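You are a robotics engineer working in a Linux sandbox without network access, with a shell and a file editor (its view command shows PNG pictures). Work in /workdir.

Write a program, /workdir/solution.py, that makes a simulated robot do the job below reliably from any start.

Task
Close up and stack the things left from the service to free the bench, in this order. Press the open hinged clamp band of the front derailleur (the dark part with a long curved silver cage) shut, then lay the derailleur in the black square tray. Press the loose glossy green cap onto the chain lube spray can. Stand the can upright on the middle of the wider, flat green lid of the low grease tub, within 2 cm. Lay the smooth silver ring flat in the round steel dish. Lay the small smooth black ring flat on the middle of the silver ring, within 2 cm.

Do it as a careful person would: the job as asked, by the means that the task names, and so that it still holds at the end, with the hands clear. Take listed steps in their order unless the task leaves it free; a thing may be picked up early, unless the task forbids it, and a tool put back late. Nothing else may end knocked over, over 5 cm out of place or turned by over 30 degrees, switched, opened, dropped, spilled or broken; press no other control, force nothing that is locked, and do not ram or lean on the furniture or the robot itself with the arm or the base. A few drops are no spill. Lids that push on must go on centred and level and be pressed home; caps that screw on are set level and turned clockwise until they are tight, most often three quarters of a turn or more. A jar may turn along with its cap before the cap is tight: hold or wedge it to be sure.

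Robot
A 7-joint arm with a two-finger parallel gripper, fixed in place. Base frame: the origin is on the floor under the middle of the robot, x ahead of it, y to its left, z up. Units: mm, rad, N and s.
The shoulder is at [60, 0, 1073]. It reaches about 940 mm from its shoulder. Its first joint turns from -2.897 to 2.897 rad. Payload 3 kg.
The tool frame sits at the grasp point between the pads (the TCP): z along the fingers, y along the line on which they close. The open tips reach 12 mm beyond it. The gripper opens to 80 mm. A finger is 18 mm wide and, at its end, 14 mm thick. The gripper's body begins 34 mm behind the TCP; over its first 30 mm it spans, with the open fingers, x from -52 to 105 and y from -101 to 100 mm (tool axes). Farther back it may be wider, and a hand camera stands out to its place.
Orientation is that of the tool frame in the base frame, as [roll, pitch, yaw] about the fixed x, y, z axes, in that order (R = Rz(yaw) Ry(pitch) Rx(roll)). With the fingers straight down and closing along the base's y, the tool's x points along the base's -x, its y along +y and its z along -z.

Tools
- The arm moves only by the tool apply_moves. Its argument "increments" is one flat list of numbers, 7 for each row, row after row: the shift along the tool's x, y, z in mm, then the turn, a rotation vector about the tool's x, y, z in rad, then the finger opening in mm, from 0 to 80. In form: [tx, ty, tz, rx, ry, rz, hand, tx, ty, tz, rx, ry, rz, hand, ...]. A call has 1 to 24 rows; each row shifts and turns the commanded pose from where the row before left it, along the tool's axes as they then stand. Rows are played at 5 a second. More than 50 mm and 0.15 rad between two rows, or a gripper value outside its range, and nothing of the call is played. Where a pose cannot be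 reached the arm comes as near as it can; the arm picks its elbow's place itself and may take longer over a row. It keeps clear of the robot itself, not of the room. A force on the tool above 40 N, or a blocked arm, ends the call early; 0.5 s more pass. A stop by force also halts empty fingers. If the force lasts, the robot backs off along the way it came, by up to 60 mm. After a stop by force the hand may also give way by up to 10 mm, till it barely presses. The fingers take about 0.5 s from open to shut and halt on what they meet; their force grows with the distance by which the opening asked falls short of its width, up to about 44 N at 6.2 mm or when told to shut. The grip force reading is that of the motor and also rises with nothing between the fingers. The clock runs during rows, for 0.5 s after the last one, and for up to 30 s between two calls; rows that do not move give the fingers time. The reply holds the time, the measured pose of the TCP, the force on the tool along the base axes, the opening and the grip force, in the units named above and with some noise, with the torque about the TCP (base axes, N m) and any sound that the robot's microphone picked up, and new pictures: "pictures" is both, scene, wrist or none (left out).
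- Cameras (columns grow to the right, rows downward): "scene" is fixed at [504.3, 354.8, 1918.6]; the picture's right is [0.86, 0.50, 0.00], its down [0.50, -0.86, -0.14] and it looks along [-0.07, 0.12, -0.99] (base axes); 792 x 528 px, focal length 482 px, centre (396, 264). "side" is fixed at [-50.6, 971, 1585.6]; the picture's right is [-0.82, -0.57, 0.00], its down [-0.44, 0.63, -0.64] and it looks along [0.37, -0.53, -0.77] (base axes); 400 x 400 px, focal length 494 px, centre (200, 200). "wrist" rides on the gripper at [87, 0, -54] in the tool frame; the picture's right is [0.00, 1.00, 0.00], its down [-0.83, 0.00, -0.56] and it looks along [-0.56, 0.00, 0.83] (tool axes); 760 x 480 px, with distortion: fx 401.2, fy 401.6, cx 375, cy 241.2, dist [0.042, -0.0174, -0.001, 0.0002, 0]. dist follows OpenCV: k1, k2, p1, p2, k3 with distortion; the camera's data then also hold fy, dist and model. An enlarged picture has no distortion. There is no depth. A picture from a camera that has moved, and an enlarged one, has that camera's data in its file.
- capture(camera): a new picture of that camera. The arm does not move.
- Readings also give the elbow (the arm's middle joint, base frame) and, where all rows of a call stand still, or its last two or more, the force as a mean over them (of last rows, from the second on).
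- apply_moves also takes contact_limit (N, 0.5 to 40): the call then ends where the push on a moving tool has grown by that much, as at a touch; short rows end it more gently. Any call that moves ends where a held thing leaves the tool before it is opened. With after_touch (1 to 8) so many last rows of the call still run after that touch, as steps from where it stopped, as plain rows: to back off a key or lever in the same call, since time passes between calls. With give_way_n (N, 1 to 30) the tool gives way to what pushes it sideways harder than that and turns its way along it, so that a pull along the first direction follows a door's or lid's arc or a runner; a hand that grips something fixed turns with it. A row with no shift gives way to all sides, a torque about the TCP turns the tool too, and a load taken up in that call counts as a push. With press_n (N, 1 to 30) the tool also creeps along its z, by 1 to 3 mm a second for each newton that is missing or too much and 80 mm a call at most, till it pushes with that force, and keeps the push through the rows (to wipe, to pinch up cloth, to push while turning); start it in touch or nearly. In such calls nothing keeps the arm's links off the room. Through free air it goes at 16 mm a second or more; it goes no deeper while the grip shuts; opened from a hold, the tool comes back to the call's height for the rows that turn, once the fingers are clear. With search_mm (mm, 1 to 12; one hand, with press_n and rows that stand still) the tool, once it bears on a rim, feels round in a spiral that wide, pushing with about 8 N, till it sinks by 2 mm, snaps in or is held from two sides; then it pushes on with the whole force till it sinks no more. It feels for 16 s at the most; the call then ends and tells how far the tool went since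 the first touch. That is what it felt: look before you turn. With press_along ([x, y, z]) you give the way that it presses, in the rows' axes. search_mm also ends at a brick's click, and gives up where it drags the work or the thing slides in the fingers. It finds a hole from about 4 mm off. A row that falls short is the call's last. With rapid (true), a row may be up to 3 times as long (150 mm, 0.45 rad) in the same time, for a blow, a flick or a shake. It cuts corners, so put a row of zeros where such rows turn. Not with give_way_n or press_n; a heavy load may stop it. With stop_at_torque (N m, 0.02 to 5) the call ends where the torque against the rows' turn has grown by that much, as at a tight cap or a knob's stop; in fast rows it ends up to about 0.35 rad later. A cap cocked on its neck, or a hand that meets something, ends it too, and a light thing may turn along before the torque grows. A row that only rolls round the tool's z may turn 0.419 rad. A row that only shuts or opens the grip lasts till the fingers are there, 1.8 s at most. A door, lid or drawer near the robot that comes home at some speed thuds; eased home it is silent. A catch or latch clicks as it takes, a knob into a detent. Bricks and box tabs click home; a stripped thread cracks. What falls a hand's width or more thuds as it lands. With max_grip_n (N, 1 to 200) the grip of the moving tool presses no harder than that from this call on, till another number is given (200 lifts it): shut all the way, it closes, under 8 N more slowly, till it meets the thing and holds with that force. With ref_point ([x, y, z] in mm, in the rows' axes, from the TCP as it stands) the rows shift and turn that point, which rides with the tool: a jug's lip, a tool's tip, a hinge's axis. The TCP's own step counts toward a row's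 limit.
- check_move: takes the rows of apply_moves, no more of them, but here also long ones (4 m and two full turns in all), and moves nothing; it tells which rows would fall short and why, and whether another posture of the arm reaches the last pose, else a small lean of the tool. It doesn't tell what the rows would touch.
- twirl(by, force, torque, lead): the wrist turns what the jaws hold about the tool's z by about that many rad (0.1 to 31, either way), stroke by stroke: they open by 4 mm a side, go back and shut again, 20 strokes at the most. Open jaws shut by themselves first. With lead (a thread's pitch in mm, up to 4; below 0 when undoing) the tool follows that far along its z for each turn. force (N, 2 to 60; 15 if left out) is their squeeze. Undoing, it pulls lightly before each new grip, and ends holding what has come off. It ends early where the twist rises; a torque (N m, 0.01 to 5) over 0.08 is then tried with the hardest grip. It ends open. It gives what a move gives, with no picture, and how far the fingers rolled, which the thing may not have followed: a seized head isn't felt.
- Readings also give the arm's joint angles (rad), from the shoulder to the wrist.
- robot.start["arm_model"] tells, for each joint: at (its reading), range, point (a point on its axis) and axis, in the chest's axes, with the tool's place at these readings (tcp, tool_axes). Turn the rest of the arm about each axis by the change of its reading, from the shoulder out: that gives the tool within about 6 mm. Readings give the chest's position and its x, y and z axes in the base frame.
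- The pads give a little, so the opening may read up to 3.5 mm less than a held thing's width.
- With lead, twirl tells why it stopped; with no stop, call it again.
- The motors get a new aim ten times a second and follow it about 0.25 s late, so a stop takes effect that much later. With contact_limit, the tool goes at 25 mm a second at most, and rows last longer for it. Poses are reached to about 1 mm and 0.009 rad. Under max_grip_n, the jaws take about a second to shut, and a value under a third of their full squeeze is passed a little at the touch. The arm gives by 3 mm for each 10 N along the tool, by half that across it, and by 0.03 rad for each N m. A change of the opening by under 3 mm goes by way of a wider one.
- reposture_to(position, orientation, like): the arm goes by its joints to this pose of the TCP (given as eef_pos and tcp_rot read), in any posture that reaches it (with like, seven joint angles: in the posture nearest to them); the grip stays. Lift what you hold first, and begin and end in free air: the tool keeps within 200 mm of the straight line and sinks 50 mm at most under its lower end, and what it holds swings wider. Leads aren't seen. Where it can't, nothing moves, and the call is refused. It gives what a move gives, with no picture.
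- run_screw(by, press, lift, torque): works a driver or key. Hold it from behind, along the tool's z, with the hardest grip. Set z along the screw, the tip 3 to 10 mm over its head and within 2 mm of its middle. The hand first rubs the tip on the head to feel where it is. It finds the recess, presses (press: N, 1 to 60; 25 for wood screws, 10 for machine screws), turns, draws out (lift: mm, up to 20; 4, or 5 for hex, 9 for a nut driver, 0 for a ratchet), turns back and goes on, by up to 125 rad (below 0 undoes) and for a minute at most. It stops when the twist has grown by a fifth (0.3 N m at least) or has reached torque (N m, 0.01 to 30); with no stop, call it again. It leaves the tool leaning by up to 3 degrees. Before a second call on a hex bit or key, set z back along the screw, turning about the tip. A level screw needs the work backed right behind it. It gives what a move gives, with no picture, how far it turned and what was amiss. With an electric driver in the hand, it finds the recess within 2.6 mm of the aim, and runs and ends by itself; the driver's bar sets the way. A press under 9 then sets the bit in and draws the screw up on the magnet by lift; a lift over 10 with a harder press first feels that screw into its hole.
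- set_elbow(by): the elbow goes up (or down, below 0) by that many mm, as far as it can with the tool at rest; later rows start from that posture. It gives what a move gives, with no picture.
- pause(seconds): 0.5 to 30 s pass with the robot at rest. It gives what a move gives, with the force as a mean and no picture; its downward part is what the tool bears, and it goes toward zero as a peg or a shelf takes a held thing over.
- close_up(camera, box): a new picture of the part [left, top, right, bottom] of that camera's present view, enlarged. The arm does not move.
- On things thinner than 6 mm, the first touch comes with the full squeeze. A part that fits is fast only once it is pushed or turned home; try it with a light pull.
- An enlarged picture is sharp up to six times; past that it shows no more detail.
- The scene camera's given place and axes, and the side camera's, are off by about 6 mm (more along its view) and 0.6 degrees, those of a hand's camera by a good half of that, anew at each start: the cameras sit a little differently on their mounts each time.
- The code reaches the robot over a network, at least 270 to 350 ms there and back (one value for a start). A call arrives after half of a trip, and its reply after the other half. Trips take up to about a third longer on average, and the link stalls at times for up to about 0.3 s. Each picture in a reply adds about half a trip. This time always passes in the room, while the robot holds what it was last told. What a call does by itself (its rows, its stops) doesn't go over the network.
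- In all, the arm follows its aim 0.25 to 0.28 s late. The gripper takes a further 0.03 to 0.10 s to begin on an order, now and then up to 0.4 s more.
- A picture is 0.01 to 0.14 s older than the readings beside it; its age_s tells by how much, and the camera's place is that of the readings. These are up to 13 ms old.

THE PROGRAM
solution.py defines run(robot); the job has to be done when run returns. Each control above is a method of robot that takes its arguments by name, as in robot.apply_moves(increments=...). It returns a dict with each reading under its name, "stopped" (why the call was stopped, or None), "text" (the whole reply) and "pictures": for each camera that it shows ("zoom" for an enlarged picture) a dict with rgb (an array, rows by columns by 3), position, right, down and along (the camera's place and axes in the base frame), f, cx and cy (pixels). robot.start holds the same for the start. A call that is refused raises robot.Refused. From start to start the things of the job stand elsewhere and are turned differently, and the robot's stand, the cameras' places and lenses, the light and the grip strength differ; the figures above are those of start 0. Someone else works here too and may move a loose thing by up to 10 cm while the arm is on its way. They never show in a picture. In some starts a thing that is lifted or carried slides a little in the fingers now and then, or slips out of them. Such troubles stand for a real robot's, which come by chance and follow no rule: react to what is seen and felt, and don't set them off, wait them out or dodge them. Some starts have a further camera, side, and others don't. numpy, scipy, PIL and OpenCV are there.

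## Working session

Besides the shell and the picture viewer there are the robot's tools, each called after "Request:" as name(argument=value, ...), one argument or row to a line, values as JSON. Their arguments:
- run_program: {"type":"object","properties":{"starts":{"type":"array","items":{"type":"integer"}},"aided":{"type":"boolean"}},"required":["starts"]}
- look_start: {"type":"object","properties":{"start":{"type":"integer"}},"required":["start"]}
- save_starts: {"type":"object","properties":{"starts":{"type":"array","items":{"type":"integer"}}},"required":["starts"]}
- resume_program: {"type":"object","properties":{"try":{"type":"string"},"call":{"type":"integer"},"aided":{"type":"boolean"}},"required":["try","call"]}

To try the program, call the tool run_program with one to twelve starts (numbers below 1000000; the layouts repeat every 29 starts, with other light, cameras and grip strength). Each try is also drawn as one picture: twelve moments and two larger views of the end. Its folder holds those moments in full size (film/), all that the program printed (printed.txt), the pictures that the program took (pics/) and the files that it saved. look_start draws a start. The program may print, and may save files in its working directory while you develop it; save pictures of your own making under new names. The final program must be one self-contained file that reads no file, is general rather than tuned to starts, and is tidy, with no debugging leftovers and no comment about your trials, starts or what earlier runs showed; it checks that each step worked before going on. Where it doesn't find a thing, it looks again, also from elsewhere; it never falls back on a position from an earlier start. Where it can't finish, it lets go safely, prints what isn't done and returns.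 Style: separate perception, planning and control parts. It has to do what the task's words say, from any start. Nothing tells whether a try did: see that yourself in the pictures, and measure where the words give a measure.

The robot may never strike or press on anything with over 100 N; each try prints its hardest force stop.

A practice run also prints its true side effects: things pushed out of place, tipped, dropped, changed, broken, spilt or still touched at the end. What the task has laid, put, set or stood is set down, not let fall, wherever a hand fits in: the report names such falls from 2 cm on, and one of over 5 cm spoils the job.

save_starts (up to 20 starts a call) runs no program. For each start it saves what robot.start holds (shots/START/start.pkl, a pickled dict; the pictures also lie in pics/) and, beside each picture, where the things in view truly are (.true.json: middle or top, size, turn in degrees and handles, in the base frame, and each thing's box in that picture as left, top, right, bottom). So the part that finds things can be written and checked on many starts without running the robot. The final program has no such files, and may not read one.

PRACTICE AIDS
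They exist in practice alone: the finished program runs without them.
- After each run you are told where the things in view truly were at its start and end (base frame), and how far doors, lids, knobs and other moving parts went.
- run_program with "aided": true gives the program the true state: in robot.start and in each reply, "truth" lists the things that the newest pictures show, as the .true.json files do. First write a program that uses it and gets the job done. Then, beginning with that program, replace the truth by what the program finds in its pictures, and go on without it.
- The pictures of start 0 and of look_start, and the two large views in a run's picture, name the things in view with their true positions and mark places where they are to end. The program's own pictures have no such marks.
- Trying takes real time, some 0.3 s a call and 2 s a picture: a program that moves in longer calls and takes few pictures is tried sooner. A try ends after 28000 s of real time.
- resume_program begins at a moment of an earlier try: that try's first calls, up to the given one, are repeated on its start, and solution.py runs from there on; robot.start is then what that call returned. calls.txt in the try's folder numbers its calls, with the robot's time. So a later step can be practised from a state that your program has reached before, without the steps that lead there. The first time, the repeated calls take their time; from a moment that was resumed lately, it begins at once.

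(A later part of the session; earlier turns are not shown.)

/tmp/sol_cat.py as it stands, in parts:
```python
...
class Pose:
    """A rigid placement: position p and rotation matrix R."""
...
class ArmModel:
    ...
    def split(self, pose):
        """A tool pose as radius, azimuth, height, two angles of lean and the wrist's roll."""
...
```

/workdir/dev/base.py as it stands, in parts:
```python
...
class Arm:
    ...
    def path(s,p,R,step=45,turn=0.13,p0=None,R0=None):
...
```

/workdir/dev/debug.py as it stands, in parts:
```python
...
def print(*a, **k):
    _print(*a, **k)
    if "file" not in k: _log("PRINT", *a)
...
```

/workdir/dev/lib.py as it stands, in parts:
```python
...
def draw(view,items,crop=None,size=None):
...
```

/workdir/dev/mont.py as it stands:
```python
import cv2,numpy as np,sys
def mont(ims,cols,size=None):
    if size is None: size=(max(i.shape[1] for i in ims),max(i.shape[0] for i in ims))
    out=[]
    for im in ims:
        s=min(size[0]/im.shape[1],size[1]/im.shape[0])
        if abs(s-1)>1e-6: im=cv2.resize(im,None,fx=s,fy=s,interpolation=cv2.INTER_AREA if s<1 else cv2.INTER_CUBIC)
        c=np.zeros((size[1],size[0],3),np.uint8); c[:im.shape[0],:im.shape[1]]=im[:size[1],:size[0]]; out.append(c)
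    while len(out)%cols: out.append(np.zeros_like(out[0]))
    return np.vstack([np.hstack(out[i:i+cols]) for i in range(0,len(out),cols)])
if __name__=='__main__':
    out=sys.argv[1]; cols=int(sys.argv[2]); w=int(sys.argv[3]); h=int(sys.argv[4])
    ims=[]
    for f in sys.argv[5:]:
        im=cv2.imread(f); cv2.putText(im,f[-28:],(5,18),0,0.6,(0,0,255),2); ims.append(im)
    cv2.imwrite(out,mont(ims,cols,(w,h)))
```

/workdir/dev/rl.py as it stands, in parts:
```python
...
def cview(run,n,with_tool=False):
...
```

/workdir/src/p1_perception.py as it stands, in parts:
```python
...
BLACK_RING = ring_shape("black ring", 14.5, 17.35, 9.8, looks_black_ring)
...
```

```bash
cd /workdir && cat src/p3_control.py
```

```text
# ======================================================================================
# Control: moving the arm, looking with its camera, taking things and setting them down
# ======================================================================================

FREE_PACE, CARRY_PACE, GUARDED_PACE, TOUCH_PACE = 42.0, 25.0, 4.5, 1.5  # mm a row


class Setback(Exception):
    """Something went otherwise than planned; the step may be tried again."""


class Missing(Exception):
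    """A thing of the job was not found anywhere."""


class Arm:
    """The robot's moves, each reckoned from the pose that it last reported."""

    def __init__(self, robot, model):
        self.robot, self.model, self.jaws = robot, model, 80.0
        self.read(robot.start)

    def read(self, reply):
        self.reply, self.opening = reply, reply["opening"]
        self.pose = Pose(reply["eef_pos"], Rotation.from_euler("xyz", reply["tcp_rot"]).as_matrix())

    def play(self, poses, limit=None):
        """Go through the poses. With a force limit, tells whether a touch ended the move."""
        rows = [[*a.local(b.p), *rotvec(a.R.T @ b.R), self.jaws] for a, b in zip([self.pose] + poses, poses)]
        options = {"contact_limit": limit} if limit else {}
        for k in range(0, len(rows), 24):
            self.read(self.robot.apply_moves(increments=np.ravel(rows[k:k + 24]).tolist(), **options))
            stopped = self.reply["stopped"]
            if stopped and limit and "force" in stopped:
                return True
            if stopped:
                raise Setback(stopped)
        if self.pose.gap(poses[-1])[0] > 15:
            raise Setback("the arm fell short of its aim")
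        return False

    def move(self, goal, pace):
        if np.max(np.array(self.pose.gap(goal)) / [0.5, 0.005]) > 1:
            self.play(self.model.leg(self.pose, goal, pace))

    def feel(self, goal, limit, pace=GUARDED_PACE):
        """Go slowly to the goal or to a touch; tells whether it touched."""
        shift, turn = self.pose.gap(goal)
        count = max(1, math.ceil(shift / pace), math.ceil(turn / 0.05))
        return self.play(self.model.between(self.pose, goal, np.arange(1, count + 1) / count), limit)

    def creep(self, goal):
        """Go slowly to a goal in free air."""
        if self.feel(goal, 7.0) and self.feel(goal, 7.0):
            raise Setback("the hand met something on its way")

    def settle(self, goal):
        """Creep to the goal, and correct what is left of the error."""
        for _ in range(3):
            self.creep(goal)
            if np.max(np.array(self.pose.gap(goal)) / [1.0, 0.01]) < 1:
                break

    def untwist(self):
        """Long moves let the elbow drift aside till the first joint runs out; bring it back up."""
        if abs(self.reply["joint angles"][2]) > 0.5:
            self.read(self.robot.set_elbow(by=150))
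        angles = self.model.solve(self.pose) if abs(self.reply["joint angles"][2]) > 0.3 else None
        if angles is not None:
            self.read(self.robot.reposture_to(position=self.reply["eef_pos"], orientation=self.reply["tcp_rot"],
                                              like=angles.tolist()))

    def set_jaws(self, opening):
        self.jaws = min(float(opening), 80.0)
        self.play([self.pose] * 3)

    def weight(self):
        self.read(self.robot.pause(seconds=2.0))
        return -self.reply["force"][2]

    def heard(self, sound):
        return any(line.startswith("heard") and sound in line for line in self.reply["text"].splitlines())


class Handler:
    """Finds things with the cameras, and takes and places them under the hand camera's eye."""

    def __init__(self, robot):
        self.robot, self.bench = robot, Bench()
        self.model = ArmModel(robot.start)
        self.planner, self.arm = Planner(self.model, self.bench), Arm(robot, self.model)
        self.camera = self.arm.pose.inverse() @ camera_pose(robot.start["pictures"]["wrist"])
        self.fixed_cameras = [name for name in ("scene", "side") if name in robot.start["pictures"]]
        self.mount, self.hold = None, None
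        self.view, self.view_reply, self.found_in = None, None, {}

    # ------------------------------------------------------------------------ moving

    def travel(self, goal):
        """Go up, across and down to the goal; down by feel where something near stands higher."""
        arm, pace = self.arm, CARRY_PACE if self.hold else FREE_PACE
        if flat_distance(arm.pose.p, goal.p) > 15 or arm.pose.gap(goal)[1] > 0.2:
            height = self.planner.crossing_height(arm.pose, goal, arm.opening, self.hold)
            for pose in (arm.pose, goal):
                arm.move(pose.at_height(max(pose.p[2], height)), pace)
                if self.hold is None:
                    arm.untwist()
        near = self.planner.surroundings(goal.p, 220)[:-1]
        clear = near[:, 2].max() + 25 if len(near) else 0
        if goal.p[2] < min(clear, arm.pose.p[2]):
            arm.move(goal.at_height(min(clear, arm.pose.p[2])), CARRY_PACE)
            arm.creep(goal)
        else:
            arm.move(goal, CARRY_PACE if goal.p[2] < arm.pose.p[2] else pace)
        self.check_hold()

    def rise(self):
        self.travel(self.arm.pose.at_height(max(self.arm.pose.p[2], self.bench.height + TRAVEL_HEIGHT)))

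    @staticmethod
    def chosen(plan, what):
        if math.isinf(plan[0]):
            raise Setback(f"the arm has no clear way to {what}")
        return plan[1]

    # ------------------------------------------------------------------------ looking

    def look(self):
        """The hand camera's picture from here, with the fingers and what they hold left out.

        The camera's place is reckoned from the tool's reading, so that sight and moves agree.
        """
        if self.view_reply is not self.arm.reply:
            picture = self.robot.capture(camera="wrist")["pictures"]["wrist"]
            tool = Pose(self.arm.pose.p, camera_pose(picture).R @ self.camera.R.T)
            view = View(picture, tool @ self.camera, self.mount)
            for hull in finger_hulls(self.arm.opening):
                view.hide(tool.world(hull))
            if self.hold:
                held = tool @ self.hold.pose
                if isinstance(self.hold.shape, Turned):
                    held = held_pose(view, self.hold.shape, held, tool)
                    self.hold.pose = tool.inverse() @ held
                for part in self.hold.shape.parts:
                    view.hide(held.world(part))
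            self.view, self.view_reply = view, self.arm.reply
        return self.view

    def aim_camera(self, point, side=None):
        """Bring the point into view; tells whether the arm could."""
        plan = self.planner.view_of(point, self.camera, self.arm.pose, self.hold, side)
        if not math.isinf(plan[0]):
            self.travel(plan[1])
        return not math.isinf(plan[0])

    def survey(self, shapes):
        """Note where the start's pictures show the things, and calibrate the hand camera."""
        views = [View(self.robot.start["pictures"][name]) for name in ("scene", "wrist")]
        for shape in shapes:
            for view in views:
                leads = self.bench.leads(view, shape, self.model.shoulder, REACH)
                if leads and leads[0].match + leads[0].score > 1.25:
                    self.bench.poses[shape] = leads[0].pose
                    break
        for point in self.planner.calibration_points():
            views = []
            for pose in self.planner.calibration_views(point, self.camera):
                try:
                    self.travel(pose)
                except Setback as setback:
                    print(f"calibration: {setback}")
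                views.append(self.look())
            result = calibrate(views, point)
            if result:
                self.mount = result[0]
                self.bench.set_height(result[1])
                return
        raise Setback("the hand camera could not be calibrated")

    def places_to_look(self, shape):
        """Where it was last seen, then where the fixed cameras show it, then everywhere."""
        if shape in self.bench.poses:
            yield self.bench.poses[shape].p
        for _ in range(2):
            for name in self.fixed_cameras:
                view = View(self.robot.capture(camera=name)["pictures"][name])
                for lead in self.bench.leads(view, shape, self.model.shoulder, REACH)[:2]:
                    yield lead.pose.p
            self.aim_camera(max(self.planner.sweep()[:12], key=lambda point: flat_distance(point, self.arm.pose.p)))
        yield from self.planner.sweep()

    def in_view(self, shape):
        """Whether the camera, from where it is, has the whole of the thing's known place near it."""
        if shape not in self.bench.poses:
            return False
        points = (self.arm.pose @ self.camera).local(self.bench.poses[shape].world(shape.hull))
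        slopes = points[:, :2] / np.maximum(points[:, 2:], 1)
        return points[:, 2].max() < 480 and np.all(np.abs(slopes + [0, 0.13]) < [0.8, 0.42])

    def see(self, shape, around):
        pose = self.bench.recognise(self.look(), shape, around, 170)
        if pose is not None:
            self.found_in[shape] = self.view
        return pose

    def find(self, shape):
        """The thing's pose, from a fresh picture of the hand camera."""
        pose = self.see(shape, self.bench.poses[shape].p) if self.in_view(shape) else None
        places = self.places_to_look(shape)
        while pose is None:
            point = next(places, None)
            if point is None:
                raise Missing(f"the {shape.name} was not found")
            if self.aim_camera(point + UP * shape.height / 2):
                pose = self.see(shape, point)
        return pose

    def approach(self, shape, plan, rise):
        """Hover over the planned tool pose, and give that pose as it is after a last look."""
        for _ in range(5):
            expected, goal = self.bench.poses[shape], self.chosen(plan(), f"the {shape.name}")
            held = self.hold.pose if self.hold else Pose()
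            self.travel(self.planner.lookout(goal, rise, self.hold))
            seen = self.bench.recognise(self.look(), shape, expected.p, 130)
            if seen is not None:
                slide = held @ self.hold.pose.inverse() if self.hold else Pose()
                fitted = seen @ expected.inverse() @ goal @ slide
                if np.max(np.array(fitted.gap(goal)) / [10, 0.12]) < 1:
                    return fitted
            if seen is None or flat_distance(seen.p, expected.p) > 10:
                self.find(shape)
        raise Setback(f"the {shape.name} was not where it had just been seen")

    # ------------------------------------------------------------------------ handling

    def litter_around(self, shape):
        pose = self.bench.poses[shape]
        view = copy.copy(self.found_in[shape])
        view.usable = view.usable.copy()
        view.hide(pose.world(shape.hull), 6)
        return clutter(view, pose.p + UP * 4, 80)

    def take(self, shape, place, rise):
        """Take the thing with a grip that also suits the way of placing it."""
        arm = self.arm
        self.find(shape)
        grip = self.planner.grip(shape, place, arm.pose)
        if grip is None:
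            raise Setback(f"the arm cannot both take and place the {shape.name}")
        arm.jaws = min(80.0, GRIP_WIDTH[shape] + GRIP_PLAY[shape])
        goal = self.approach(shape, lambda: self.planner.pick(shape, grip, arm.pose, self.litter_around(shape)), rise)
        arm.settle(goal.raised(grip.p[2] if shape.height < 20 else 28))
        if arm.feel(goal, 6.0, 3.0):
            if arm.pose.p[2] > goal.p[2] + 3.5:
                raise Setback(f"the fingers met something on their way to the {shape.name}")
            arm.move(arm.pose.raised(1.0), TOUCH_PACE)
        arm.set_jaws(0)
        if abs(arm.opening - GRIP_WIDTH[shape]) > 4:
            raise Setback(f"the fingers did not close on the {shape.name}")
        held = arm.pose.inverse() @ self.bench.poses.pop(shape)
        held = held.shifted([0, grip.inverse().p[1] - held.p[1], 0])
        if isinstance(shape, Turned):
            held.R = rot(swing(grip.R[2], held.axis)) @ grip.R.T
        self.hold = Hold(shape, held, arm.pose @ held)
        arm.move(arm.pose.raised(15), GUARDED_PACE)
        self.check_hold()

    def still_holds(self):
        return self.arm.opening > GRIP_WIDTH[self.hold.shape] - 8

    def check_hold(self):
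        if self.hold and not self.still_holds():
            raise Setback(f"the {self.hold.shape.name} left the fingers")

    def set_down(self, goal):
        """Lower the held thing till it rests at about the goal; that also levels one that sags."""
        sag = SAG.get(self.hold.shape, 0.0)
        self.arm.settle(goal.raised(12 + sag))
        for _ in range(3):
            touched = self.arm.feel(goal.raised(-12), 9.0 if sag else 4.0, TOUCH_PACE)
            self.check_hold()
            if touched and self.arm.pose.p[2] < goal.p[2] + 5:
                return
        raise Setback(f"the {self.hold.shape.name} did not come to rest where it should")

    def let_go(self, rise):
        """Open the fingers a little, note where the thing is, and draw the hand up."""
        arm, hold = self.arm, self.hold
        self.note(hold.shape, arm.pose @ hold.pose)
        self.hold = None
        arm.set_jaws(GRIP_WIDTH[hold.shape] + GRIP_PLAY[hold.shape])
        arm.move(arm.pose.raised(30), GUARDED_PACE * 2)
        self.travel(arm.pose.raised(rise - 30))

    def note(self, shape, pose):
        """Take the thing to stand upright under this pose until it is seen again."""
        upright = Pose(pose.p, None if isinstance(shape, Turned) else about_z(pose.yaw))
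        self.bench.poses[shape] = upright.at_height(self.bench.rest_height(shape, pose.p))

    def put(self, target, place, rise, retreat):
        """Carry the held thing to the target, set it down as place plans it, and let go."""
        goal = self.approach(target, lambda: place(self.hold), rise)
        self.travel(goal.raised(rise))
        self.set_down(goal)
        self.let_go(retreat)

    def recover(self):
        """After a setback: put back what is still held, open the fingers and rise."""
        for attempt in range(3):
            try:
                self.empty_hand(attempt == 0)
                self.rise()
                return
            except Setback as setback:
                print(f"freeing the hand: {setback}")

    def empty_hand(self, go_back):
        """Set a held thing down where it was taken, or else where it is; note one that is gone."""
        arm, hold = self.arm, self.hold
        arm.weight()
        if hold is None:
            if arm.jaws == 0 and arm.opening > 2:
                arm.set_jaws(arm.opening + 10)
        elif not self.still_holds():
            self.note(hold.shape, arm.pose @ hold.pose)
            self.hold = None
        else:
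            if go_back:
                self.travel(self.chosen(self.planner.back(hold, arm.pose), "where the thing was taken").raised(45))
            arm.feel(arm.pose.raised(self.bench.height - 10 - (arm.pose @ hold.pose).p[2]), 5.0, 3.0)
            self.let_go(60)
```

```bash
cd /workdir && cat src/p4_job.py; cat dev/debug.py; cat dev/mk.sh
```

```text
# ======================================================================================
# The job: each step, the check that it holds, and their order
# ======================================================================================

TRIES_A_STEP, TRIES_IN_ALL = 6, 24
Step = namedtuple("Step", "name do holds")


class Job:
    def __init__(self, robot):
        self.handler = Handler(robot)
        self.arm, self.planner, self.bench = self.handler.arm, self.handler.planner, self.handler.bench
        self.steps = [Step("press the clamp band shut", self.shut_band, self.band_is_shut),
                      Step("lay the derailleur in the tray", self.lay_derailleur, self.derailleur_is_in_tray),
                      Step("press the cap onto the can", self.press_cap, self.cap_is_on),
                      Step("stand the can on the grease tub", self.stand_can, self.can_is_on_tub),
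                      Step("lay the silver ring in the dish", self.lay_silver_ring, self.silver_ring_is_in_dish),
                      Step("lay the black ring on the silver ring", self.lay_black_ring, self.black_ring_is_on_silver)]
        self.done, self.doubted = set(), set()

    # ------------------------------------------------------------------------ the steps

    def shut_band(self):
        handler, arm = self.handler, self.arm
        handler.find(DERAILLEUR)
        arm.jaws = 0.0
        start = handler.approach(DERAILLEUR, lambda: self.planner.band_press(arm.pose), 55)
        pose = self.bench.poses[DERAILLEUR]
        arm.settle(start)
        arm.play([Pose(pose.world(point), start.R) for point in band_stroke()[1:]], 15.0)
        pressed = Pose(pose.world(BAND_PRESSED), start.R)
        arm.move(arm.pose.raised(10), GUARDED_PACE)
        arm.creep(pressed.raised(10))
        touched = arm.feel(pressed.raised(-7), 10.0, 1.0)
        height = arm.pose.p[2] - pressed.p[2]
        handler.travel(arm.pose.raised(80))
        if not touched or abs(height) > 3:
            raise Setback("the fingers did not come to rest on the shut band")

    def lay_derailleur(self):
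        def place(hold):
            tray = self.bench.poses[TRAY]
            wheels = tray.local(clutter(self.handler.found_in[TRAY], tray.p + UP * 9, 125))
            return self.planner.in_tray(hold, wheels[np.all(np.abs(wheels[:, :2]) < np.array(TRAY_INSIDE) - 10, 1)], self.arm.pose)

        self.handler.find(TRAY)
        self.handler.take(DERAILLEUR, place, 90)
        self.handler.put(TRAY, place, 60, 120)

    def centring_on(self, target, rise):
        return lambda hold: self.planner.centred(hold, target, rise, self.arm.pose)

    def press_cap(self):
        handler, arm, place = self.handler, self.arm, self.centring_on(CAN, CAP_SEAT)
        handler.find(CAN)
        handler.take(CAP, place, 60)
        seat = handler.approach(CAN, lambda: place(handler.hold), 48)
        handler.travel(seat.raised(48))
        arm.settle(seat.raised(42))
        unladen = arm.weight()
        handler.set_down(seat)
        for force in (15.0, 25.0, 33.0):
            arm.feel(seat.raised(-15), force, 1.0)
            if arm.heard("snap") or self.can_comes_along(seat, unladen):
                break
        else:
            raise Setback("the cap did not go home")
        del self.bench.poses[CAN]
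        handler.hold = Hold(CAPPED_CAN, handler.hold.pose @ Pose(-UP * CAP_SEAT))
        handler.let_go(70)

    def can_comes_along(self, seat, unladen):
        """Try the cap with a light pull: when it is fast, the hand bears the can's weight."""
        self.arm.move(seat.raised(6), TOUCH_PACE)
        fast = self.arm.weight() > unladen + 1.4
        self.arm.feel(seat.raised(-8), 5.0, 1.0)
        return fast

    def stand_can(self):
        self.stack(CAPPED_CAN, TUB, TUB.height, 22, 70)

    def lay_silver_ring(self):
        self.stack(SILVER_RING, DISH, DISH_FLOOR, 75, 110)

    def lay_black_ring(self):
        self.stack(BLACK_RING, SILVER_RING, SILVER_RING.height, 55, 100)

    def stack(self, shape, target, top, rise, retreat):
        place = self.centring_on(target, top)
        self.handler.find(target)
        self.handler.take(shape, place, 55)
        self.handler.put(target, place, rise, retreat)

    # ------------------------------------------------------------------------ the checks

    def band_is_shut(self):
        """The band is looked at along its hinge, from the side on which nothing covers it."""
        known = self.bench.poses[DERAILLEUR]
        self.handler.aim_camera(known.world(BAND_CENTRE), -known.R[:, 0])
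        pose = self.handler.find(DERAILLEUR)
        return band_opening(self.handler.view, pose) < math.radians(12)

    def derailleur_is_in_tray(self):
        pose, tray = self.handler.find(DERAILLEUR), self.bench.poses.get(TRAY)
        return tray is not None and bool(np.all(np.abs(tray.local(pose.p)[:2]) < np.array(TRAY_INSIDE) - 15))

    def cap_is_on(self):
        return self.handler.find(CAPPED_CAN) is not None

    def rests_on(self, shape, target, within):
        pose, under = self.handler.find(shape), self.bench.poses[target]
        return flat_distance(pose.p, under.p) < within and pose.p[2] > under.p[2] + 5

    def can_is_on_tub(self):
        return self.rests_on(CAPPED_CAN, TUB, 10)

    def silver_ring_is_in_dish(self):
        return self.rests_on(SILVER_RING, DISH, 35)

    def black_ring_is_on_silver(self):
        return self.rests_on(BLACK_RING, SILVER_RING, 6)

    # ------------------------------------------------------------------------ the order

    def undone(self):
        return [step for step in self.steps if step not in self.done]

    def review(self):
        """Look again at the steps that are in doubt, and reopen those that no longer hold."""
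        for step in self.steps:
            if step in self.doubted & self.done and not step.holds():
                print(f"{step.name}: it no longer holds")
                self.done.remove(step)
            self.doubted.discard(step)

    def attempt(self, step):
        """Do a step and check it. Till it holds, the step before it is in doubt; after the last, the earlier ones."""
        self.doubted.update(self.steps[:self.steps.index(step)][-1:])
        step.do()
        if not step.holds():
            raise Setback("it does not hold")
        self.done.add(step)
        self.doubted = set() if self.undone() else set(self.steps[:-2])

    def work(self):
        self.handler.survey([DERAILLEUR, TRAY, CAN, CAP, TUB, SILVER_RING, DISH, BLACK_RING])
        tried = []
        for _ in range(TRIES_IN_ALL):
            try:
                self.review()
                if not self.undone() or tried.count(self.undone()[0]) == TRIES_A_STEP:
                    return
                tried.append(self.undone()[0])
                self.attempt(tried[-1])
            except Setback as setback:
                print(f"{tried[-1].name}: {setback}")
                self.handler.recover()


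def run(robot):
    job = Job(robot)
    try:
        job.work()
    except (Setback, Missing, robot.Refused) as reason:
        print(f"Stopping: {reason}")
    job.handler.recover()
    print("Not done: " + "; ".join(step.name for step in job.undone()) if job.undone() else "All steps are done.")


# ---------------------------------------------------------------- development logging
import time as _t, pickle as _pk
_LOG = open("log.txt", "w")
_T0 = _t.time()
def _log(*a): print("%5.0f" % (_t.time() - _T0), *a, file=_LOG, flush=True)
_NAMES = {"derailleur": "front derailleur", "black tray": "gear tray", "spray can": "chain lube can", "capped spray can": "chain lube can",
          "grease tub": "grease tub lid", "silver ring": "headset cup", "steel dish": "parts dish", "black ring": "headset spacer", "green cap": "lid"}
_TRUTH = {}; _JOB = []
def _f(v, n=1): return "[" + " ".join(("%." + str(n) + "f") % x for x in v) + "]"
class _Spy:
    def __init__(s, r): s.r = r; s.start = r.start; s.Refused = r.Refused; s.n = 0; s.take(r.start)
    def take(s, rep):
        for t in rep.get("truth") or []:
            if t["name"] == "derailleur clamp band":
                if abs(t["now"] - _TRUTH.get("band", 100)) > 0.9: _log("      band truth", t["now"]); _TRUTH["band"] = t["now"]
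            if t["name"] not in _NAMES.values(): continue
            if t["name"] == "gear tray" and "tilt" not in t: continue
            old = _TRUTH.get(t["name"]); _TRUTH[t["name"]] = t
            if "top" in t: t["centre"] = t["top"]
            if old and "centre" in t and "centre" in old and (np.abs(np.array(t["centre"]) - old["centre"]).max() > 3 or abs((t.get("tilt") or 0) - (old.get("tilt") or 0)) > 2):
                far = "eef_pos" in rep and flat_distance(rep["eef_pos"], t["centre"]) > 50
                if _JOB and _JOB[0].handler.hold and _NAMES[_JOB[0].handler.hold.shape.name] == t["name"]: continue
                _log("      TRUTH-MOVED" if far else "      truth", t["name"], t["centre"], t.get("yaw"), "tilt", t.get("tilt"), "was", old["centre"])
    def held(s, rep):
        h = _JOB and _JOB[0].handler.hold
        if not h or "eef_pos" not in rep: return ""
        t = [t for t in rep.get("truth") or [] if t["name"] == _NAMES[h.shape.name]]
        if not t: return ""
        tool = Pose(rep["eef_pos"], Rotation.from_euler("xyz", rep["tcp_rot"]).as_matrix()); b = tool @ h.pose
        mid = b.world([0, 0, {"derailleur": 18.4, "capped spray can": 81}.get(h.shape.name, h.shape.height / 2)])
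        return "| HELD true-tool %s true-belief %s tilt %s/%.0f" % (_f(tool.local(t[0]["centre"]), 0), _f(np.array(t[0]["centre"]) - mid, 0), t[0].get("tilt"), math.degrees(b.tilt))
    def __getattr__(s, name):
        def call(**k):
            rep = getattr(s.r, name)(**k); s.n += 1
            extra = [l for l in rep.get("text", "").splitlines() if l.startswith("heard") or "reach" in l]
            if name == "capture": _log("#%d capture" % s.n, k["camera"], "eef", _f(_JOB[0].arm.pose.p))
            elif "eef_pos" in rep:
                _log("#%d" % s.n, name[:5], "%2d" % (len(k.get("increments", [])) // 7), k.get("contact_limit", ""), "t%.0f" % rep["time_s"], _f(rep["eef_pos"]), "F", _f(rep["force"]), "op", rep["opening"], "q", _f(rep["joint angles"], 1),
                     ("touch" if "as much as was asked" in (rep["stopped"] or "") else "STOP " + rep["stopped"][:200] if rep["stopped"] else ""), *extra, s.held(rep))
            s.take(rep)
            return rep
        return call
def _wrap(cls, name, show):
    old = getattr(cls, name)
    def new(self, *a, **k):
        out = old(self, *a, **k); show(self, out, *a); return out
    setattr(cls, name, new)
def _seen(bench, out, view, shape, *a):
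    if out is None: return _log("   NOT seen", shape.name); 
    t = _TRUTH.get(_NAMES[shape.name]); err = ""
    if t: err = "err " + _f(out.p[:2] - np.array(t.get("centre", t.get("top"))[:2]))
    _log("   seen", shape.name, _f(out.p), "yaw %.0f tilt %.0f" % (math.degrees(out.yaw), math.degrees(out.tilt)), "match %.2f share %.2f" % shape_support(view, shape, out), err)
_wrap(Bench, "recognise", _seen)
_wrap(Job, "__init__", lambda j, *a: (_JOB.append(j), _log("   camera", _f(j.handler.camera.p, 2), _f(rotvec(j.handler.camera.R), 5))))
_wrap(Bench, "leads", lambda b, out, view, shape, *a: _log("   leads", shape.name, *[_f(s.pose.p[:2], 0) + "%.2f" % (s.match + s.score) for s in out[:3]]))
_wrap(Planner, "best", lambda p, out, *a: _log("   plan %.2f" % out[0], *([_f(p.model.split(out[1]), 2)] if len(out) > 1 else [])))
def _wrapf(name, show):
    old = globals()[name]
    def new(*a, **k):
        out = old(*a, **k); show(out, *a); return out
    globals()[name] = new
_wrapf("calibrate", lambda out, *a: _log("   calibrate", out and (_f(out[0].p), _f(rotvec(out[0].R), 4), "%.2f" % out[1])))
_wrapf("band_opening", lambda out, *a: _log("   band %.0f" % math.degrees(out)))
_wrapf("held_pose", lambda out, view, shape, expected, tool: _log("   held", shape.name, "shift", _f((out.p - expected.p) @ tool.R), "turn %.3f" % out.gap(expected)[1], "match %.2f -> %.2f" % (shape_support(view, shape, expected)[0], shape_support(view, shape, out)[0])))
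_print = print
def print(*a, **k):
    _print(*a, **k)
    if "file" not in k: _log("PRINT", *a)
_run = run
def run(robot):
    _run(_Spy(robot))
    _log("end")
#!/bin/bash
cd /workdir
if [ "$1" = final ]; then cat src/p*.py > solution.py; else cat src/p*.py dev/debug.py "$@" > solution.py; fi
python -m py_compile solution.py && rm -rf __pycache__ && wc -l solution.py
```

```bash
cd /workdir && grep -n "leads\|black ring" runs/019_start8/log.txt | cut -c1-170 | head -40; sed -n '/^ *[0-9]* #158/,/^ *[0-9]* #174/p' runs/019_start8/log.txt | cut -c1-170; ls runs/019_start8 runs/019_start8/pics | head -80; cat dev/lib.py dev/rl.py
```

```text
2:   17    leads derailleur [636 304]1.44 [252 179]1.17 [910 -2]1.16
3:   34    leads black tray [825 220]1.90 [811 207]1.54 [814 220]1.52
4:   42    leads spray can [85 785]1.45 [649 444]1.45 [698 507]1.38
5:   56    leads green cap
6:   73    leads green cap
7:   89    leads grease tub [259 639]1.87
8:   95    leads silver ring [429 271]1.91 [252 882]1.61 [341 354]1.40
9:  102    leads steel dish [427 462]1.83
10:  113    leads black ring [187 958]1.62 [573 842]1.57 [341 356]1.40
116:  372    leads green cap [180 529]1.90 [198 523]1.46
254:  539    NOT seen black ring
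256:  546    leads black ring [187 957]1.61 [573 842]1.58 [338 354]1.48
260:  558    NOT seen black ring
265:  567    NOT seen black ring
267:  570    leads black ring [203 966]1.58 [283 915]1.52 [385 940]1.42
272:  576    seen black ring [157.0 936.4 759.9] yaw 0 tilt 0 match 0.65 share 1.00 err [-190.0 579.4]
275:  577 PRINT lay the black ring on the silver ring: the arm cannot both take and place the black ring
288:  591    seen black ring [156.9 935.8 759.9] yaw 0 tilt 0 match 0.76 share 1.00 err [-190.1 578.8]
291:  591 PRINT lay the black ring on the silver ring: the arm cannot both take and place the black ring
304:  608    seen black ring [157.2 935.4 759.9] yaw 0 tilt 0 match 0.77 share 1.00 err [-189.8 578.4]
307:  609 PRINT lay the black ring on the silver ring: the arm cannot both take and place the black ring
319:  622    seen black ring [157.3 936.1 759.9] yaw 0 tilt 0 match 0.78 share 1.00 err [-189.7 579.1]
322:  622 PRINT lay the black ring on the silver ring: the arm cannot both take and place the black ring
334:  636    seen black ring [157.4 935.9 759.9] yaw 0 tilt 0 match 0.76 share 1.00 err [-189.6 578.9]
337:  637 PRINT lay the black ring on the silver ring: the arm cannot both take and place the black ring
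350:  650    seen black ring [157.7 936.2 759.9] yaw 0 tilt 0 match 0.76 share 1.00 err [-189.3 579.2]
353:  650 PRINT lay the black ring on the silver ring: the arm cannot both take and place the black ring
361:  657 PRINT Not done: lay the black ring on the silver ring
  526 #158 apply  3  t382 [436.9 459.5 895.6] F [-0.8 -0.7 -1.1] op 58.2 q [0.7 0.4 0.2 2.1 -0.1 0.7 -1.2]  
  527 #159 capture wrist eef [436.9 459.5 895.6]
  528    seen silver ring [437.4 460.5 773.1] yaw 0 tilt 0 match 0.90 share 1.00 err [0.4 0.5]
  528    seen silver ring [437.4 460.5 773.1] yaw 0 tilt 0 match 0.90 share 1.00 err [0.4 0.5]
  530    plan 0.66 [797.24 1.41 1024.90 0.04 -0.25 -0.16]
  532 #160 apply  5  t387 [436.5 460.8 1025.0] F [-0.6 -0.3 0.7] op 58.2 q [0.7 0.2 0.2 2.0 -0.0 1.0 -1.2]  
  533 #161 apply 18  t391 [186.5 788.7 1025.7] F [-0.3 -0.2 -1.2] op 58.2 q [1.3 0.7 0.2 1.2 -0.1 1.0 -0.1]  
  534 #162 apply  1  t392 [186.5 787.7 1024.9] F [-0.4 -0.1 0.1] op 58.2 q [1.3 0.7 0.2 1.2 -0.1 1.0 -0.1]  
  535 #163 capture wrist eef [186.5 787.7 1024.9]
  539    NOT seen black ring
  540 #164 capture scene eef [186.5 787.7 1024.9]
  546    leads black ring [187 957]1.61 [573 842]1.58 [338 354]1.48
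  548    plan 0.50 [797.16 1.41 1024.90 0.04 -0.25 -0.16]
  550 #165 apply  1  t398 [187.2 785.5 1024.4] F [-0.1 0.0 -0.2] op 58.2 q [1.3 0.7 0.2 1.2 -0.1 1.0 -0.1]  
  551 #166 capture wrist eef [187.2 785.5 1024.4]
  558    NOT seen black ring
  562    plan 0.76 [815.12 1.02 1024.90 0.01 -0.25 -0.03]
  564 #167 apply 12  t404 [486.0 693.7 1022.9] F [-0.2 -0.4 -0.5] op 58.2 q [1.0 0.8 0.1 1.0 -0.1 1.0 0.0]  
  565 #168 apply  1  t406 [486.8 694.5 1024.9] F [0.1 -0.7 -0.1] op 58.2 q [1.0 0.8 0.1 1.0 -0.1 1.0 -0.0]  
  566 #169 capture wrist eef [486.8 694.5 1024.9]
  567    NOT seen black ring
  568 #170 capture side eef [486.8 694.5 1024.9]
  570    leads black ring [203 966]1.58 [283 915]1.52 [385 940]1.42
  570    plan 0.53 [807.94 1.45 1024.90 -0.03 -0.25 0.14]
  572 #171 apply 14  t413 [157.6 802.6 1025.4] F [0.8 0.1 -0.3] op 58.2 q [1.4 0.8 0.1 1.1 -0.2 1.0 0.2]  
  573 #172 apply  1  t414 [157.4 801.7 1025.7] F [-0.1 -0.9 -0.6] op 58.2 q [1.4 0.8 0.1 1.1 -0.2 1.0 0.2]  
  574 #173 capture wrist eef [157.4 801.7 1025.7]
  576    seen black ring [157.0 936.4 759.9] yaw 0 tilt 0 match 0.65 share 1.00 err [-190.0 579.4]
  576    plan inf
  577    plan inf
  577 PRINT lay the black ring on the silver ring: the arm cannot both take and place the black ring
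  579 #174 pause  0  t419 [157.4 801.7 1025.6] F [0.7 -0.2 -0.5] op 58.2 q [1.4 0.8 0.1 1.1 -0.2 1.0 0.2]  
runs/019_start8:
calls.txt
film
film.png
log.txt
pics
printed.txt
solution.py

runs/019_start8/pics:
000_scene.json
000_scene.png
000_side.json
000_side.png
000_wrist.json
000_wrist.png
005_wrist.json
005_wrist.png
009_wrist.json
009_wrist.png
016_wrist.json
016_wrist.png
020_wrist.json
020_wrist.png
024_wrist.json
024_wrist.png
028_wrist.json
028_wrist.png
034_wrist.json
034_wrist.png
049_wrist.json
049_wrist.png
053_wrist.json
053_wrist.png
056_wrist.json
056_wrist.png
064_wrist.json
064_wrist.png
077_wrist.json
077_wrist.png
091_wrist.json
091_wrist.png
097_wrist.json
097_wrist.png
098_scene.json
098_scene.png
101_wrist.json
101_wrist.png
105_wrist.json
105_wrist.png
116_wrist.json
116_wrist.png
130_wrist.json
130_wrist.png
136_wrist.json
136_wrist.png
139_wrist.json
139_wrist.png
143_wrist.json
143_wrist.png
153_wrist.json
153_wrist.png
167_wrist.json
167_wrist.png
170_wrist.json
170_wrist.png
175_wrist.json
175_wrist.png
184_wrist.json
184_wrist.png
191_wrist.json
191_wrist.png
195_wrist.json
195_wrist.png
196_scene.json
196_scene.png
198_wrist.json
198_wrist.png
201_wrist.json
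201_wrist.png
import glob,json,pickle,sys,time
_src=''.join(open(f).read() for f in sorted(glob.glob('/workdir/src/p*.py')))
open('/tmp/sol_cat.py','w').write(_src)
exec(compile(_src,'/tmp/sol_cat.py','exec'))
from mont import mont
def pic(path):
    d=json.load(open(path+'.json')); d['rgb']=np.ascontiguousarray(cv2.imread(path+'.png')[:,:,::-1]); return d
def pkl(run,n):
    return list(pickle.load(open(f'/workdir/runs/{run}/{n}.pkl','rb'))['pictures'].values())[0]
def draw(view,items,crop=None,size=None):
    im=np.ascontiguousarray(view.rgb[:,:,::-1]).copy(); k=1
    allp=[]
    for shape,pose in items:
        P,_=shape.edges(pose.local(view.pose.p)); allp.append(view.project(pose.world(P)))
    o=np.zeros(2)
    if crop and allp:
        a=np.vstack(allp); c=(a.min(0)+a.max(0))/2; h=max((a.max(0)-a.min(0)).max()*crop/2,20); o=c-h; k=size/(2*h)
        im=cv2.warpAffine(im,np.array([[k,0,-o[0]*k],[0,k,-o[1]*k]]),(size,size),flags=cv2.INTER_CUBIC)
    for uv in allp:
        for u,v in (uv-o)*k:
            if abs(u)<1e4 and abs(v)<1e4: cv2.circle(im,(int(round(u*16)),int(round(v*16))),12,(0,0,255),-1,cv2.LINE_AA,4)
    return im
from lib import *
import re
def calib(run):
    import os
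    if os.path.exists(f'/workdir/runs/{run}/cal.json'):
        p,r,z=json.load(open(f'/workdir/runs/{run}/cal.json')); return Pose(p,rot(r)),z
    for l in open(f'/workdir/runs/{run}/log.txt'):
        m=re.search(r"calibrate \('\[(.*?)\]', '\[(.*?)\]', '(.*?)'",l)
        if m: return Pose([float(x) for x in m.group(1).split()],rot([float(x) for x in m.group(2).split()])),float(m.group(3))
def capmap(run):
    ns=[int(re.search(r'#(\d+) capture',l).group(1)) for l in open(f'/workdir/runs/{run}/log.txt') if ' capture ' in l]
    fs=[f[:-4] for f in sorted(glob.glob(f'/workdir/runs/{run}/pics/*.png'),key=lambda f:int(f.split('/')[-1].split('_')[0])) if not f.split('/')[-1].startswith('000')]
    return dict(zip(ns,fs))
def run_cam(run):
    from truth import start
    d=pic(f'/workdir/runs/{run}/pics/000_wrist'); s=int(run.split('start')[1])
    m=[re.search(r'camera \[(.*?)\] \[(.*?)\]',l) for l in open(f'/workdir/runs/{run}/log.txt') if ' camera [' in l]
    if m: return Pose([float(x) for x in m[0].group(1).split()],rot([float(x) for x in m[0].group(2).split()]))
def cview(run,n,with_tool=False):
    f=capmap(run)[n]; d=pic(f)
    if not f.endswith('wrist'): return View(d)
    cam=run_cam(run); given=tool=None
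    if cam:
        l=[l for l in open(f'/workdir/runs/{run}/log.txt') if f'#{n} capture' in l][0]
        tool=Pose([float(x) for x in re.search(r'eef \[(.*?)\]',l).group(1).split()],camera_pose(d).R@cam.R.T); given=tool@cam
    v=View(d,given,calib(run)[0]); v.tool=tool
    return v
```

```bash
cd /workdir/dev && cat > /tmp/a.py <<'E'
import sys; sys.path.insert(0,'/workdir/dev')
from rl import *
run='019_start8'
ims=[]
for n,p in [(173,[157.0,936.4,759.9]),(181,[156.9,935.8,759.9])]:
    v=cview(run,n)
    ims.append(draw(v,[(BLACK_RING,Pose(p))]))
    ims.append(draw(v,[(BLACK_RING,Pose(p))],crop=3,size=480))
cv2.imwrite('/workdir/view/m1.png',np.vstack([np.hstack(ims[:2]),np.hstack(ims[2:])]))
E
python /tmp/a.py
```

```text
(no output)
```

View /workdir/view/m1.png

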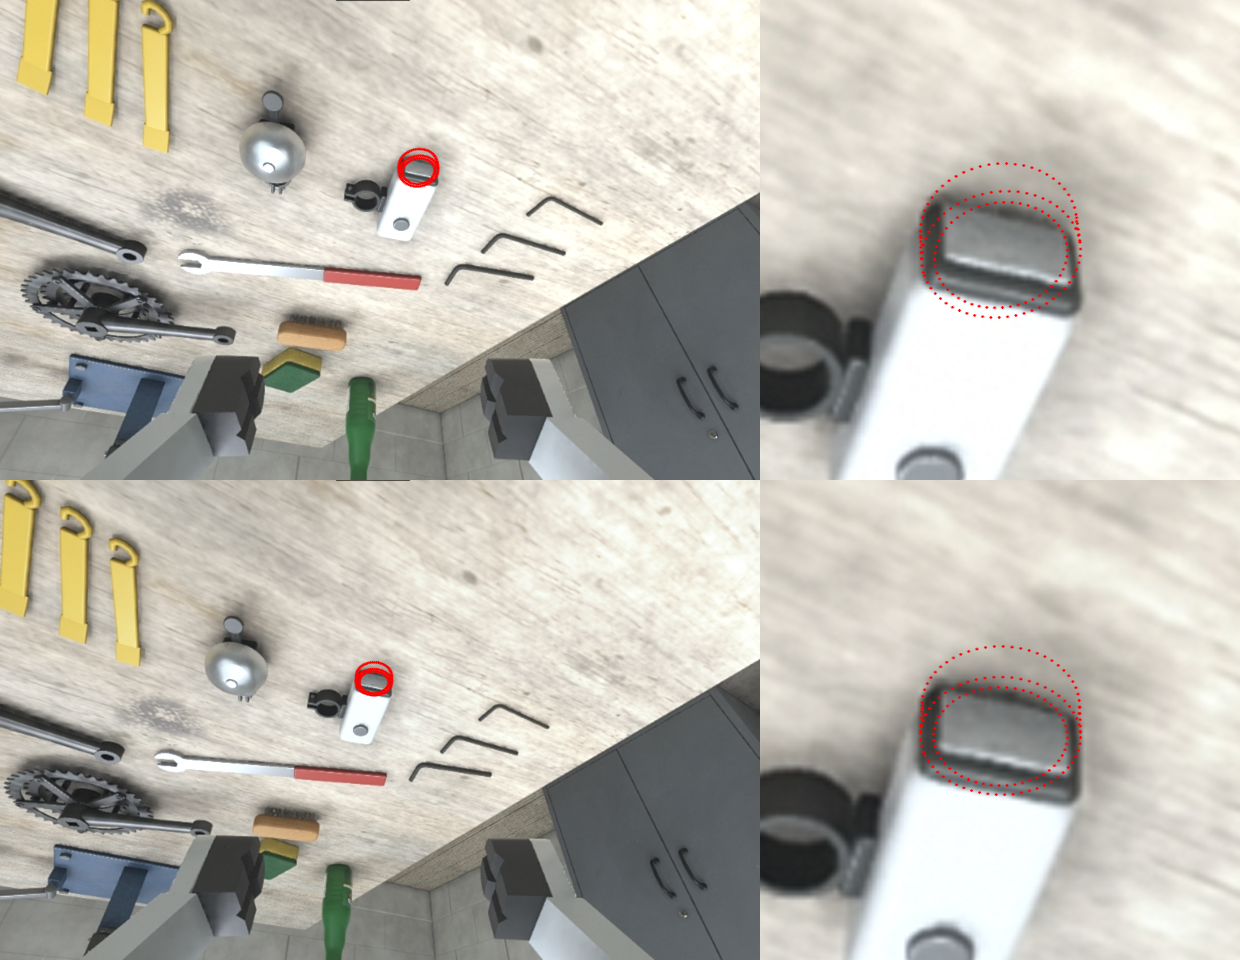

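```bash
cd /workdir && cat > /tmp/a.py <<'E'
import re,glob,collections,numpy as np
D=collections.defaultdict(list)
for f in sorted(glob.glob('/workdir/runs/01[3-9]_*/log.txt')):
    for l in open(f):
        m=re.search(r'  seen (.*?) \[.*match (\S+) share (\S+) err \[(\S+) (\S+)\]',l)
        if m:
            e=np.hypot(float(m.group(4)),float(m.group(5)))
            D[m.group(1)].append((float(m.group(2)),float(m.group(3)),e,f.split('/')[-2]))
for k,v in D.items():
    a=np.array([x[:3] for x in v]); ok=a[:,2]<25
    print(k,len(v),'true match pct 0,2,5,10,50',np.percentile(a[ok,0],[0,2,5,10,50]).round(2),'false',[(x[0],x[3]) for x in v if x[2]>=25][:8])
for k in ['black ring','silver ring']:
    print(k,sorted([(x[0],x[1],x[3]) for x in D[k] if x[2]<25])[:25])
E
python /tmp/a.py; grep -h "leads black ring" runs/01[3-9]*/log.txt | cut -c1-100 | head -50
```

```text
derailleur 293 true match pct 0,2,5,10,50 [0.69 0.73 0.74 0.79 0.88] false []
black tray 71 true match pct 0,2,5,10,50 [0.69 0.71 0.74 0.78 0.91] false []
spray can 50 true match pct 0,2,5,10,50 [0.67 0.68 0.72 0.73 0.82] false []
green cap 50 true match pct 0,2,5,10,50 [0.92 0.93 0.93 0.94 0.96] false []
capped spray can 149 true match pct 0,2,5,10,50 [0.79 0.82 0.83 0.85 0.91] false []
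grease tub 49 true match pct 0,2,5,10,50 [0.87 0.89 0.9  0.9  0.94] false []
steel dish 54 true match pct 0,2,5,10,50 [0.9  0.91 0.94 0.95 0.98] false []
silver ring 144 true match pct 0,2,5,10,50 [0.63 0.64 0.68 0.79 0.9 ] false []
black ring 75 true match pct 0,2,5,10,50 [0.69 0.7  0.87 0.9  0.95] false [(0.65, '019_start8'), (0.76, '019_start8'), (0.77, '019_start8'), (0.78, '019_start8'), (0.76, '019_start8'), (0.76, '019_start8')]
black ring [(0.69, 1.0, '014_start12'), (0.69, 1.0, '014_start16'), (0.71, 1.0, '014_start10'), (0.86, 1.0, '014_start4'), (0.88, 1.0, '013_start1'), (0.88, 1.0, '014_start4'), (0.88, 1.0, '019_start21'), (0.91, 1.0, '014_start16'), (0.91, 1.0, '016_start11'), (0.91, 1.0, '016_start15'), (0.91, 1.0, '019_start22'), (0.91, 1.0, '019_start25'), (0.92, 1.0, '013_start1'), (0.92, 1.0, '014_start12'), (0.92, 1.0, '016_start5'), (0.93, 1.0, '014_start14'), (0.93, 1.0, '016_start11'), (0.93, 1.0, '019_start18'), (0.93, 1.0, '019_start21'), (0.94, 1.0, '013_start1'), (0.94, 1.0, '013_start3'), (0.94, 1.0, '014_start12'), (0.94, 1.0, '016_start11'), (0.94, 1.0, '016_start15'), (0.94, 1.0, '019_start19')]
silver ring [(0.63, 1.0, '019_start8'), (0.63, 1.0, '019_start8'), (0.64, 1.0, '019_start8'), (0.64, 1.0, '019_start8'), (0.64, 1.0, '019_start8'), (0.64, 1.0, '019_start8'), (0.67, 1.0, '019_start8'), (0.67, 1.0, '019_start8'), (0.71, 1.0, '019_start28'), (0.71, 1.0, '019_start8'), (0.71, 1.0, '019_start8'), (0.72, 1.0, '019_start28'), (0.73, 1.0, '019_start8'), (0.78, 1.0, '019_start24'), (0.78, 1.0, '019_start24'), (0.8, 1.0, '019_start21'), (0.8, 1.0, '019_start22'), (0.81, 1.0, '019_start18'), (0.82, 0.86, '013_start1'), (0.82, 1.0, '016_start9'), (0.83, 1.0, '016_start5'), (0.84, 1.0, '014_start14'), (0.84, 1.0, '019_start26'), (0.84, 1.0, '019_start26'),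 (0.84, 1.0, '019_start8')]
   24    leads black ring [562 -475]1.82
   24    leads black ring [517 -69]1.76
   71    leads black ring [398 450]1.66 [91 925]1.29 [-105 492]1.18
   73    leads black ring [497 -38]1.72
   68    leads black ring [531 178]1.70 [654 709]1.50 [272 820]1.47
   60    leads black ring [454 475]1.86
   71    leads black ring [581 115]1.69
   75    leads black ring [586 88]1.68
   75    leads black ring [427 488]1.79 [512 332]1.23
   75    leads black ring [385 577]1.81 [385 403]1.63
   66    leads black ring [493 360]1.71 [723 1]1.20 [159 328]1.20
   61    leads black ring [342 420]1.57 [502 675]1.17 [928 364]1.11
   14    leads black ring [342 420]1.57 [502 675]1.17 [928 364]1.11
   34    leads black ring [497 -38]1.72
   35    leads black ring [586 88]1.68
   28    leads black ring [493 360]1.71 [723 1]1.20 [159 328]1.20
   28    leads black ring [342 420]1.57 [502 675]1.17 [928 364]1.11
   20    leads black ring [480 93]1.68
  126    leads black ring [495 275]1.50 [215 -194]1.19
  155    leads black ring [307 -363]1.84 [1008 -164]1.30 [1014 -149]1.11
  133    leads black ring [401 372]1.78 [126 461]1.19
   98    leads black ring [593 166]1.74 [672 790]1.62 [288 910]1.45
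  141    leads black ring [524 101]1.80 [522 108]1.73 [692 -95]1.26
  154    leads black ring [563 110]1.86
  124    leads black ring [339 170]1.83 [573 691]1.41 [577 697]1.38
  153    leads black ring [507 62]1.79 [681 -77]1.14
  150    leads black ring [555 -53]1.78 [558 -46]1.69 [916 -501]1.14
  141    leads black ring [380 435]1.86 [520 794]1.16
  149    leads black ring [546 102]1.78 [543 107]1.78
  113    leads black ring [187 958]1.62 [573 842]1.57 [341 356]1.40
  546    leads black ring [187 957]1.61 [573 842]1.58 [338 354]1.48
  570    leads black ring [203 966]1.58 [283 915]1.52 [385 940]1.42
```

```bash
cd /workdir && cat dev/truth.py; ls dev shots | head -100; cat shots/8/pics/000_scene.true.json | head -c 1500
```

```text
import json,glob,pickle,numpy as np
def truth(s):
    out={}
    for f in sorted(glob.glob(f'/workdir/shots/{s}/pics/*.true.json')):
        for t in json.load(open(f))['things']:
            out.setdefault(t['name'],t)
    return out
def start(s): return pickle.load(open(f'/workdir/shots/{s}/start.pkl','rb'))
dev:
base.py
debug.py
e1.py
e2.py
e3.py
e4.py
e5.py
ed.py
fix0.npy
held.py
lib.py
mk.sh
mont.py
recal.py
rl.py
showp.py
sum.py
t1.py
t10.py
t11.py
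t12.py
t13.py
t14.py
t15.py
t16.py
t17.py
t18.py
t19.py
t2.py
t20.py
t21.py
t22.py
t23.py
t24.py
t25.py
t3.py
t4.py
t5.py
t6.py
t7.py
t8.py
t9.py
truth.py
vis.py
x_survey.py

shots:
0
1
10
11
12
13
14
15
16
17
18
19
2
20
21
22
23
24
25
26
27
28
29
3
30
31
32
33
34
35
36
37
38
39
4
5
6
7
8
9
{"time_s": 0.0, "things": [{"name": "derailleur clamp band", "centre": [650.0, 343.0, 798.0], "handles": [[651.0, 341.0, 816.0]], "moves": "turns", "axis": [-0.88, -0.48, 0.0], "pivot": [656.0, 332.0, 777.0], "now": 100.0, "shut_open": [0.0, 100.0]}, {"name": "front derailleur", "centre": [643.0, 299.0, 778.0], "size": [71.0, 106.0, 37.0], "yaw": -151.0, "tilt": 0, "foot_top_z": [760.0, 797.0], "box": [340, 346, 372, 373]}, {"name": "gear tray", "top": [835.0, 213.0, 763.0], "size": [146.0, 176.0], "yaw": -145.0}, {"name": "chain lube can", "centre": [101.0, 786.0, 841.0], "size": [66.0, 66.0, 162.0], "yaw": 116.0, "tilt": 0, "foot_top_z": [760.0, 921.0], "box": [439, 141, 463, 176]}, {"name": "grease tub lid", "centre": [272.0, 640.0, 802.0], "size": [86.0, 86.0, 14.0], "yaw": -45.0, "tilt": 0, "foot_top_z": [795.0, 809.0], "box": [412, 207, 438, 233]}, {"name": "headset cup", "centre": [437.0, 269.0, 766.0], "size": [45.0, 45.0, 12.0], "yaw": 65.0, "tilt": 0, "foot_top_z": [760.0, 772.0], "box": [326, 295, 340, 308]}, {"name": "parts dish", "top": [436.0, 460.0, 774.0], "size": [94.0, 94.0], "yaw": -146.0}, {"name": "headset spacer", "centre": [347.0, 357.0, 765.0], "size": [35.0, 35.0, 10.0], "yaw": 33.0, "tilt": 0, "foot_top_z": [760.0, 770.0], "box": [346, 263, 356, 273]}, {"name": "lid", "centre": [191.0, 530.0, 783.0], "size": [66.0, 66.0, 46.0], "yaw": -45.0, "tilt": 0, "foot_top_z": [760.0, 805.0], "box": [383, 208, 396, 220]}, {"name": "steel parts dish", "centre": 
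```

```bash
cd /workdir && nproc && free -g | head -2 && ls -d runs/01[3-9]* | wc -l && ls runs/01[3-9]*/pics/*wrist.png | wc -l && cat dev/t25.py | head -40; du -sh runs
```

```text
2
               total        used        free      shared  buff/cache   available
Mem:               3           0           3           0           0           3
30
1023
import sys; sys.path.insert(0,'dev')
from rl import *
from truth import start
for run in sys.argv[1:]:
    s=int(run.split('start')[1]); st=start(s)
    tool0=Pose(st['eef_pos'],Rotation.from_euler('xyz',st['tcp_rot']).as_matrix()); cam=tool0.inverse()@View(st['pictures']['wrist']).given
    cm=capmap(run); A=[];y=[]
    for l in open(f'runs/{run}/log.txt'):
        m=re.search(r' t\d+ \[(.*?)\]',l)
        if m: p=np.array([float(x) for x in m.group(1).split()])
        m=re.search(r'#(\d+) capture wrist',l)
        if m:
            d=json.load(open(cm[int(m.group(1))]+'.json')); R=np.column_stack([d['right'],d['down'],d['along']])@cam.R.T
            A.append(np.hstack([R,np.eye(3)])); y.append(np.array(d['position'])-p)
    A=np.vstack(A); y=np.hstack(y); x=np.linalg.lstsq(A,y,rcond=None)[0]
    print(run,np.round(x,2),'res',np.round((A@x-y).reshape(-1,3).std(0),2), 'camR',np.round(rotvec(cam.R),4))
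1.1G	runs
```

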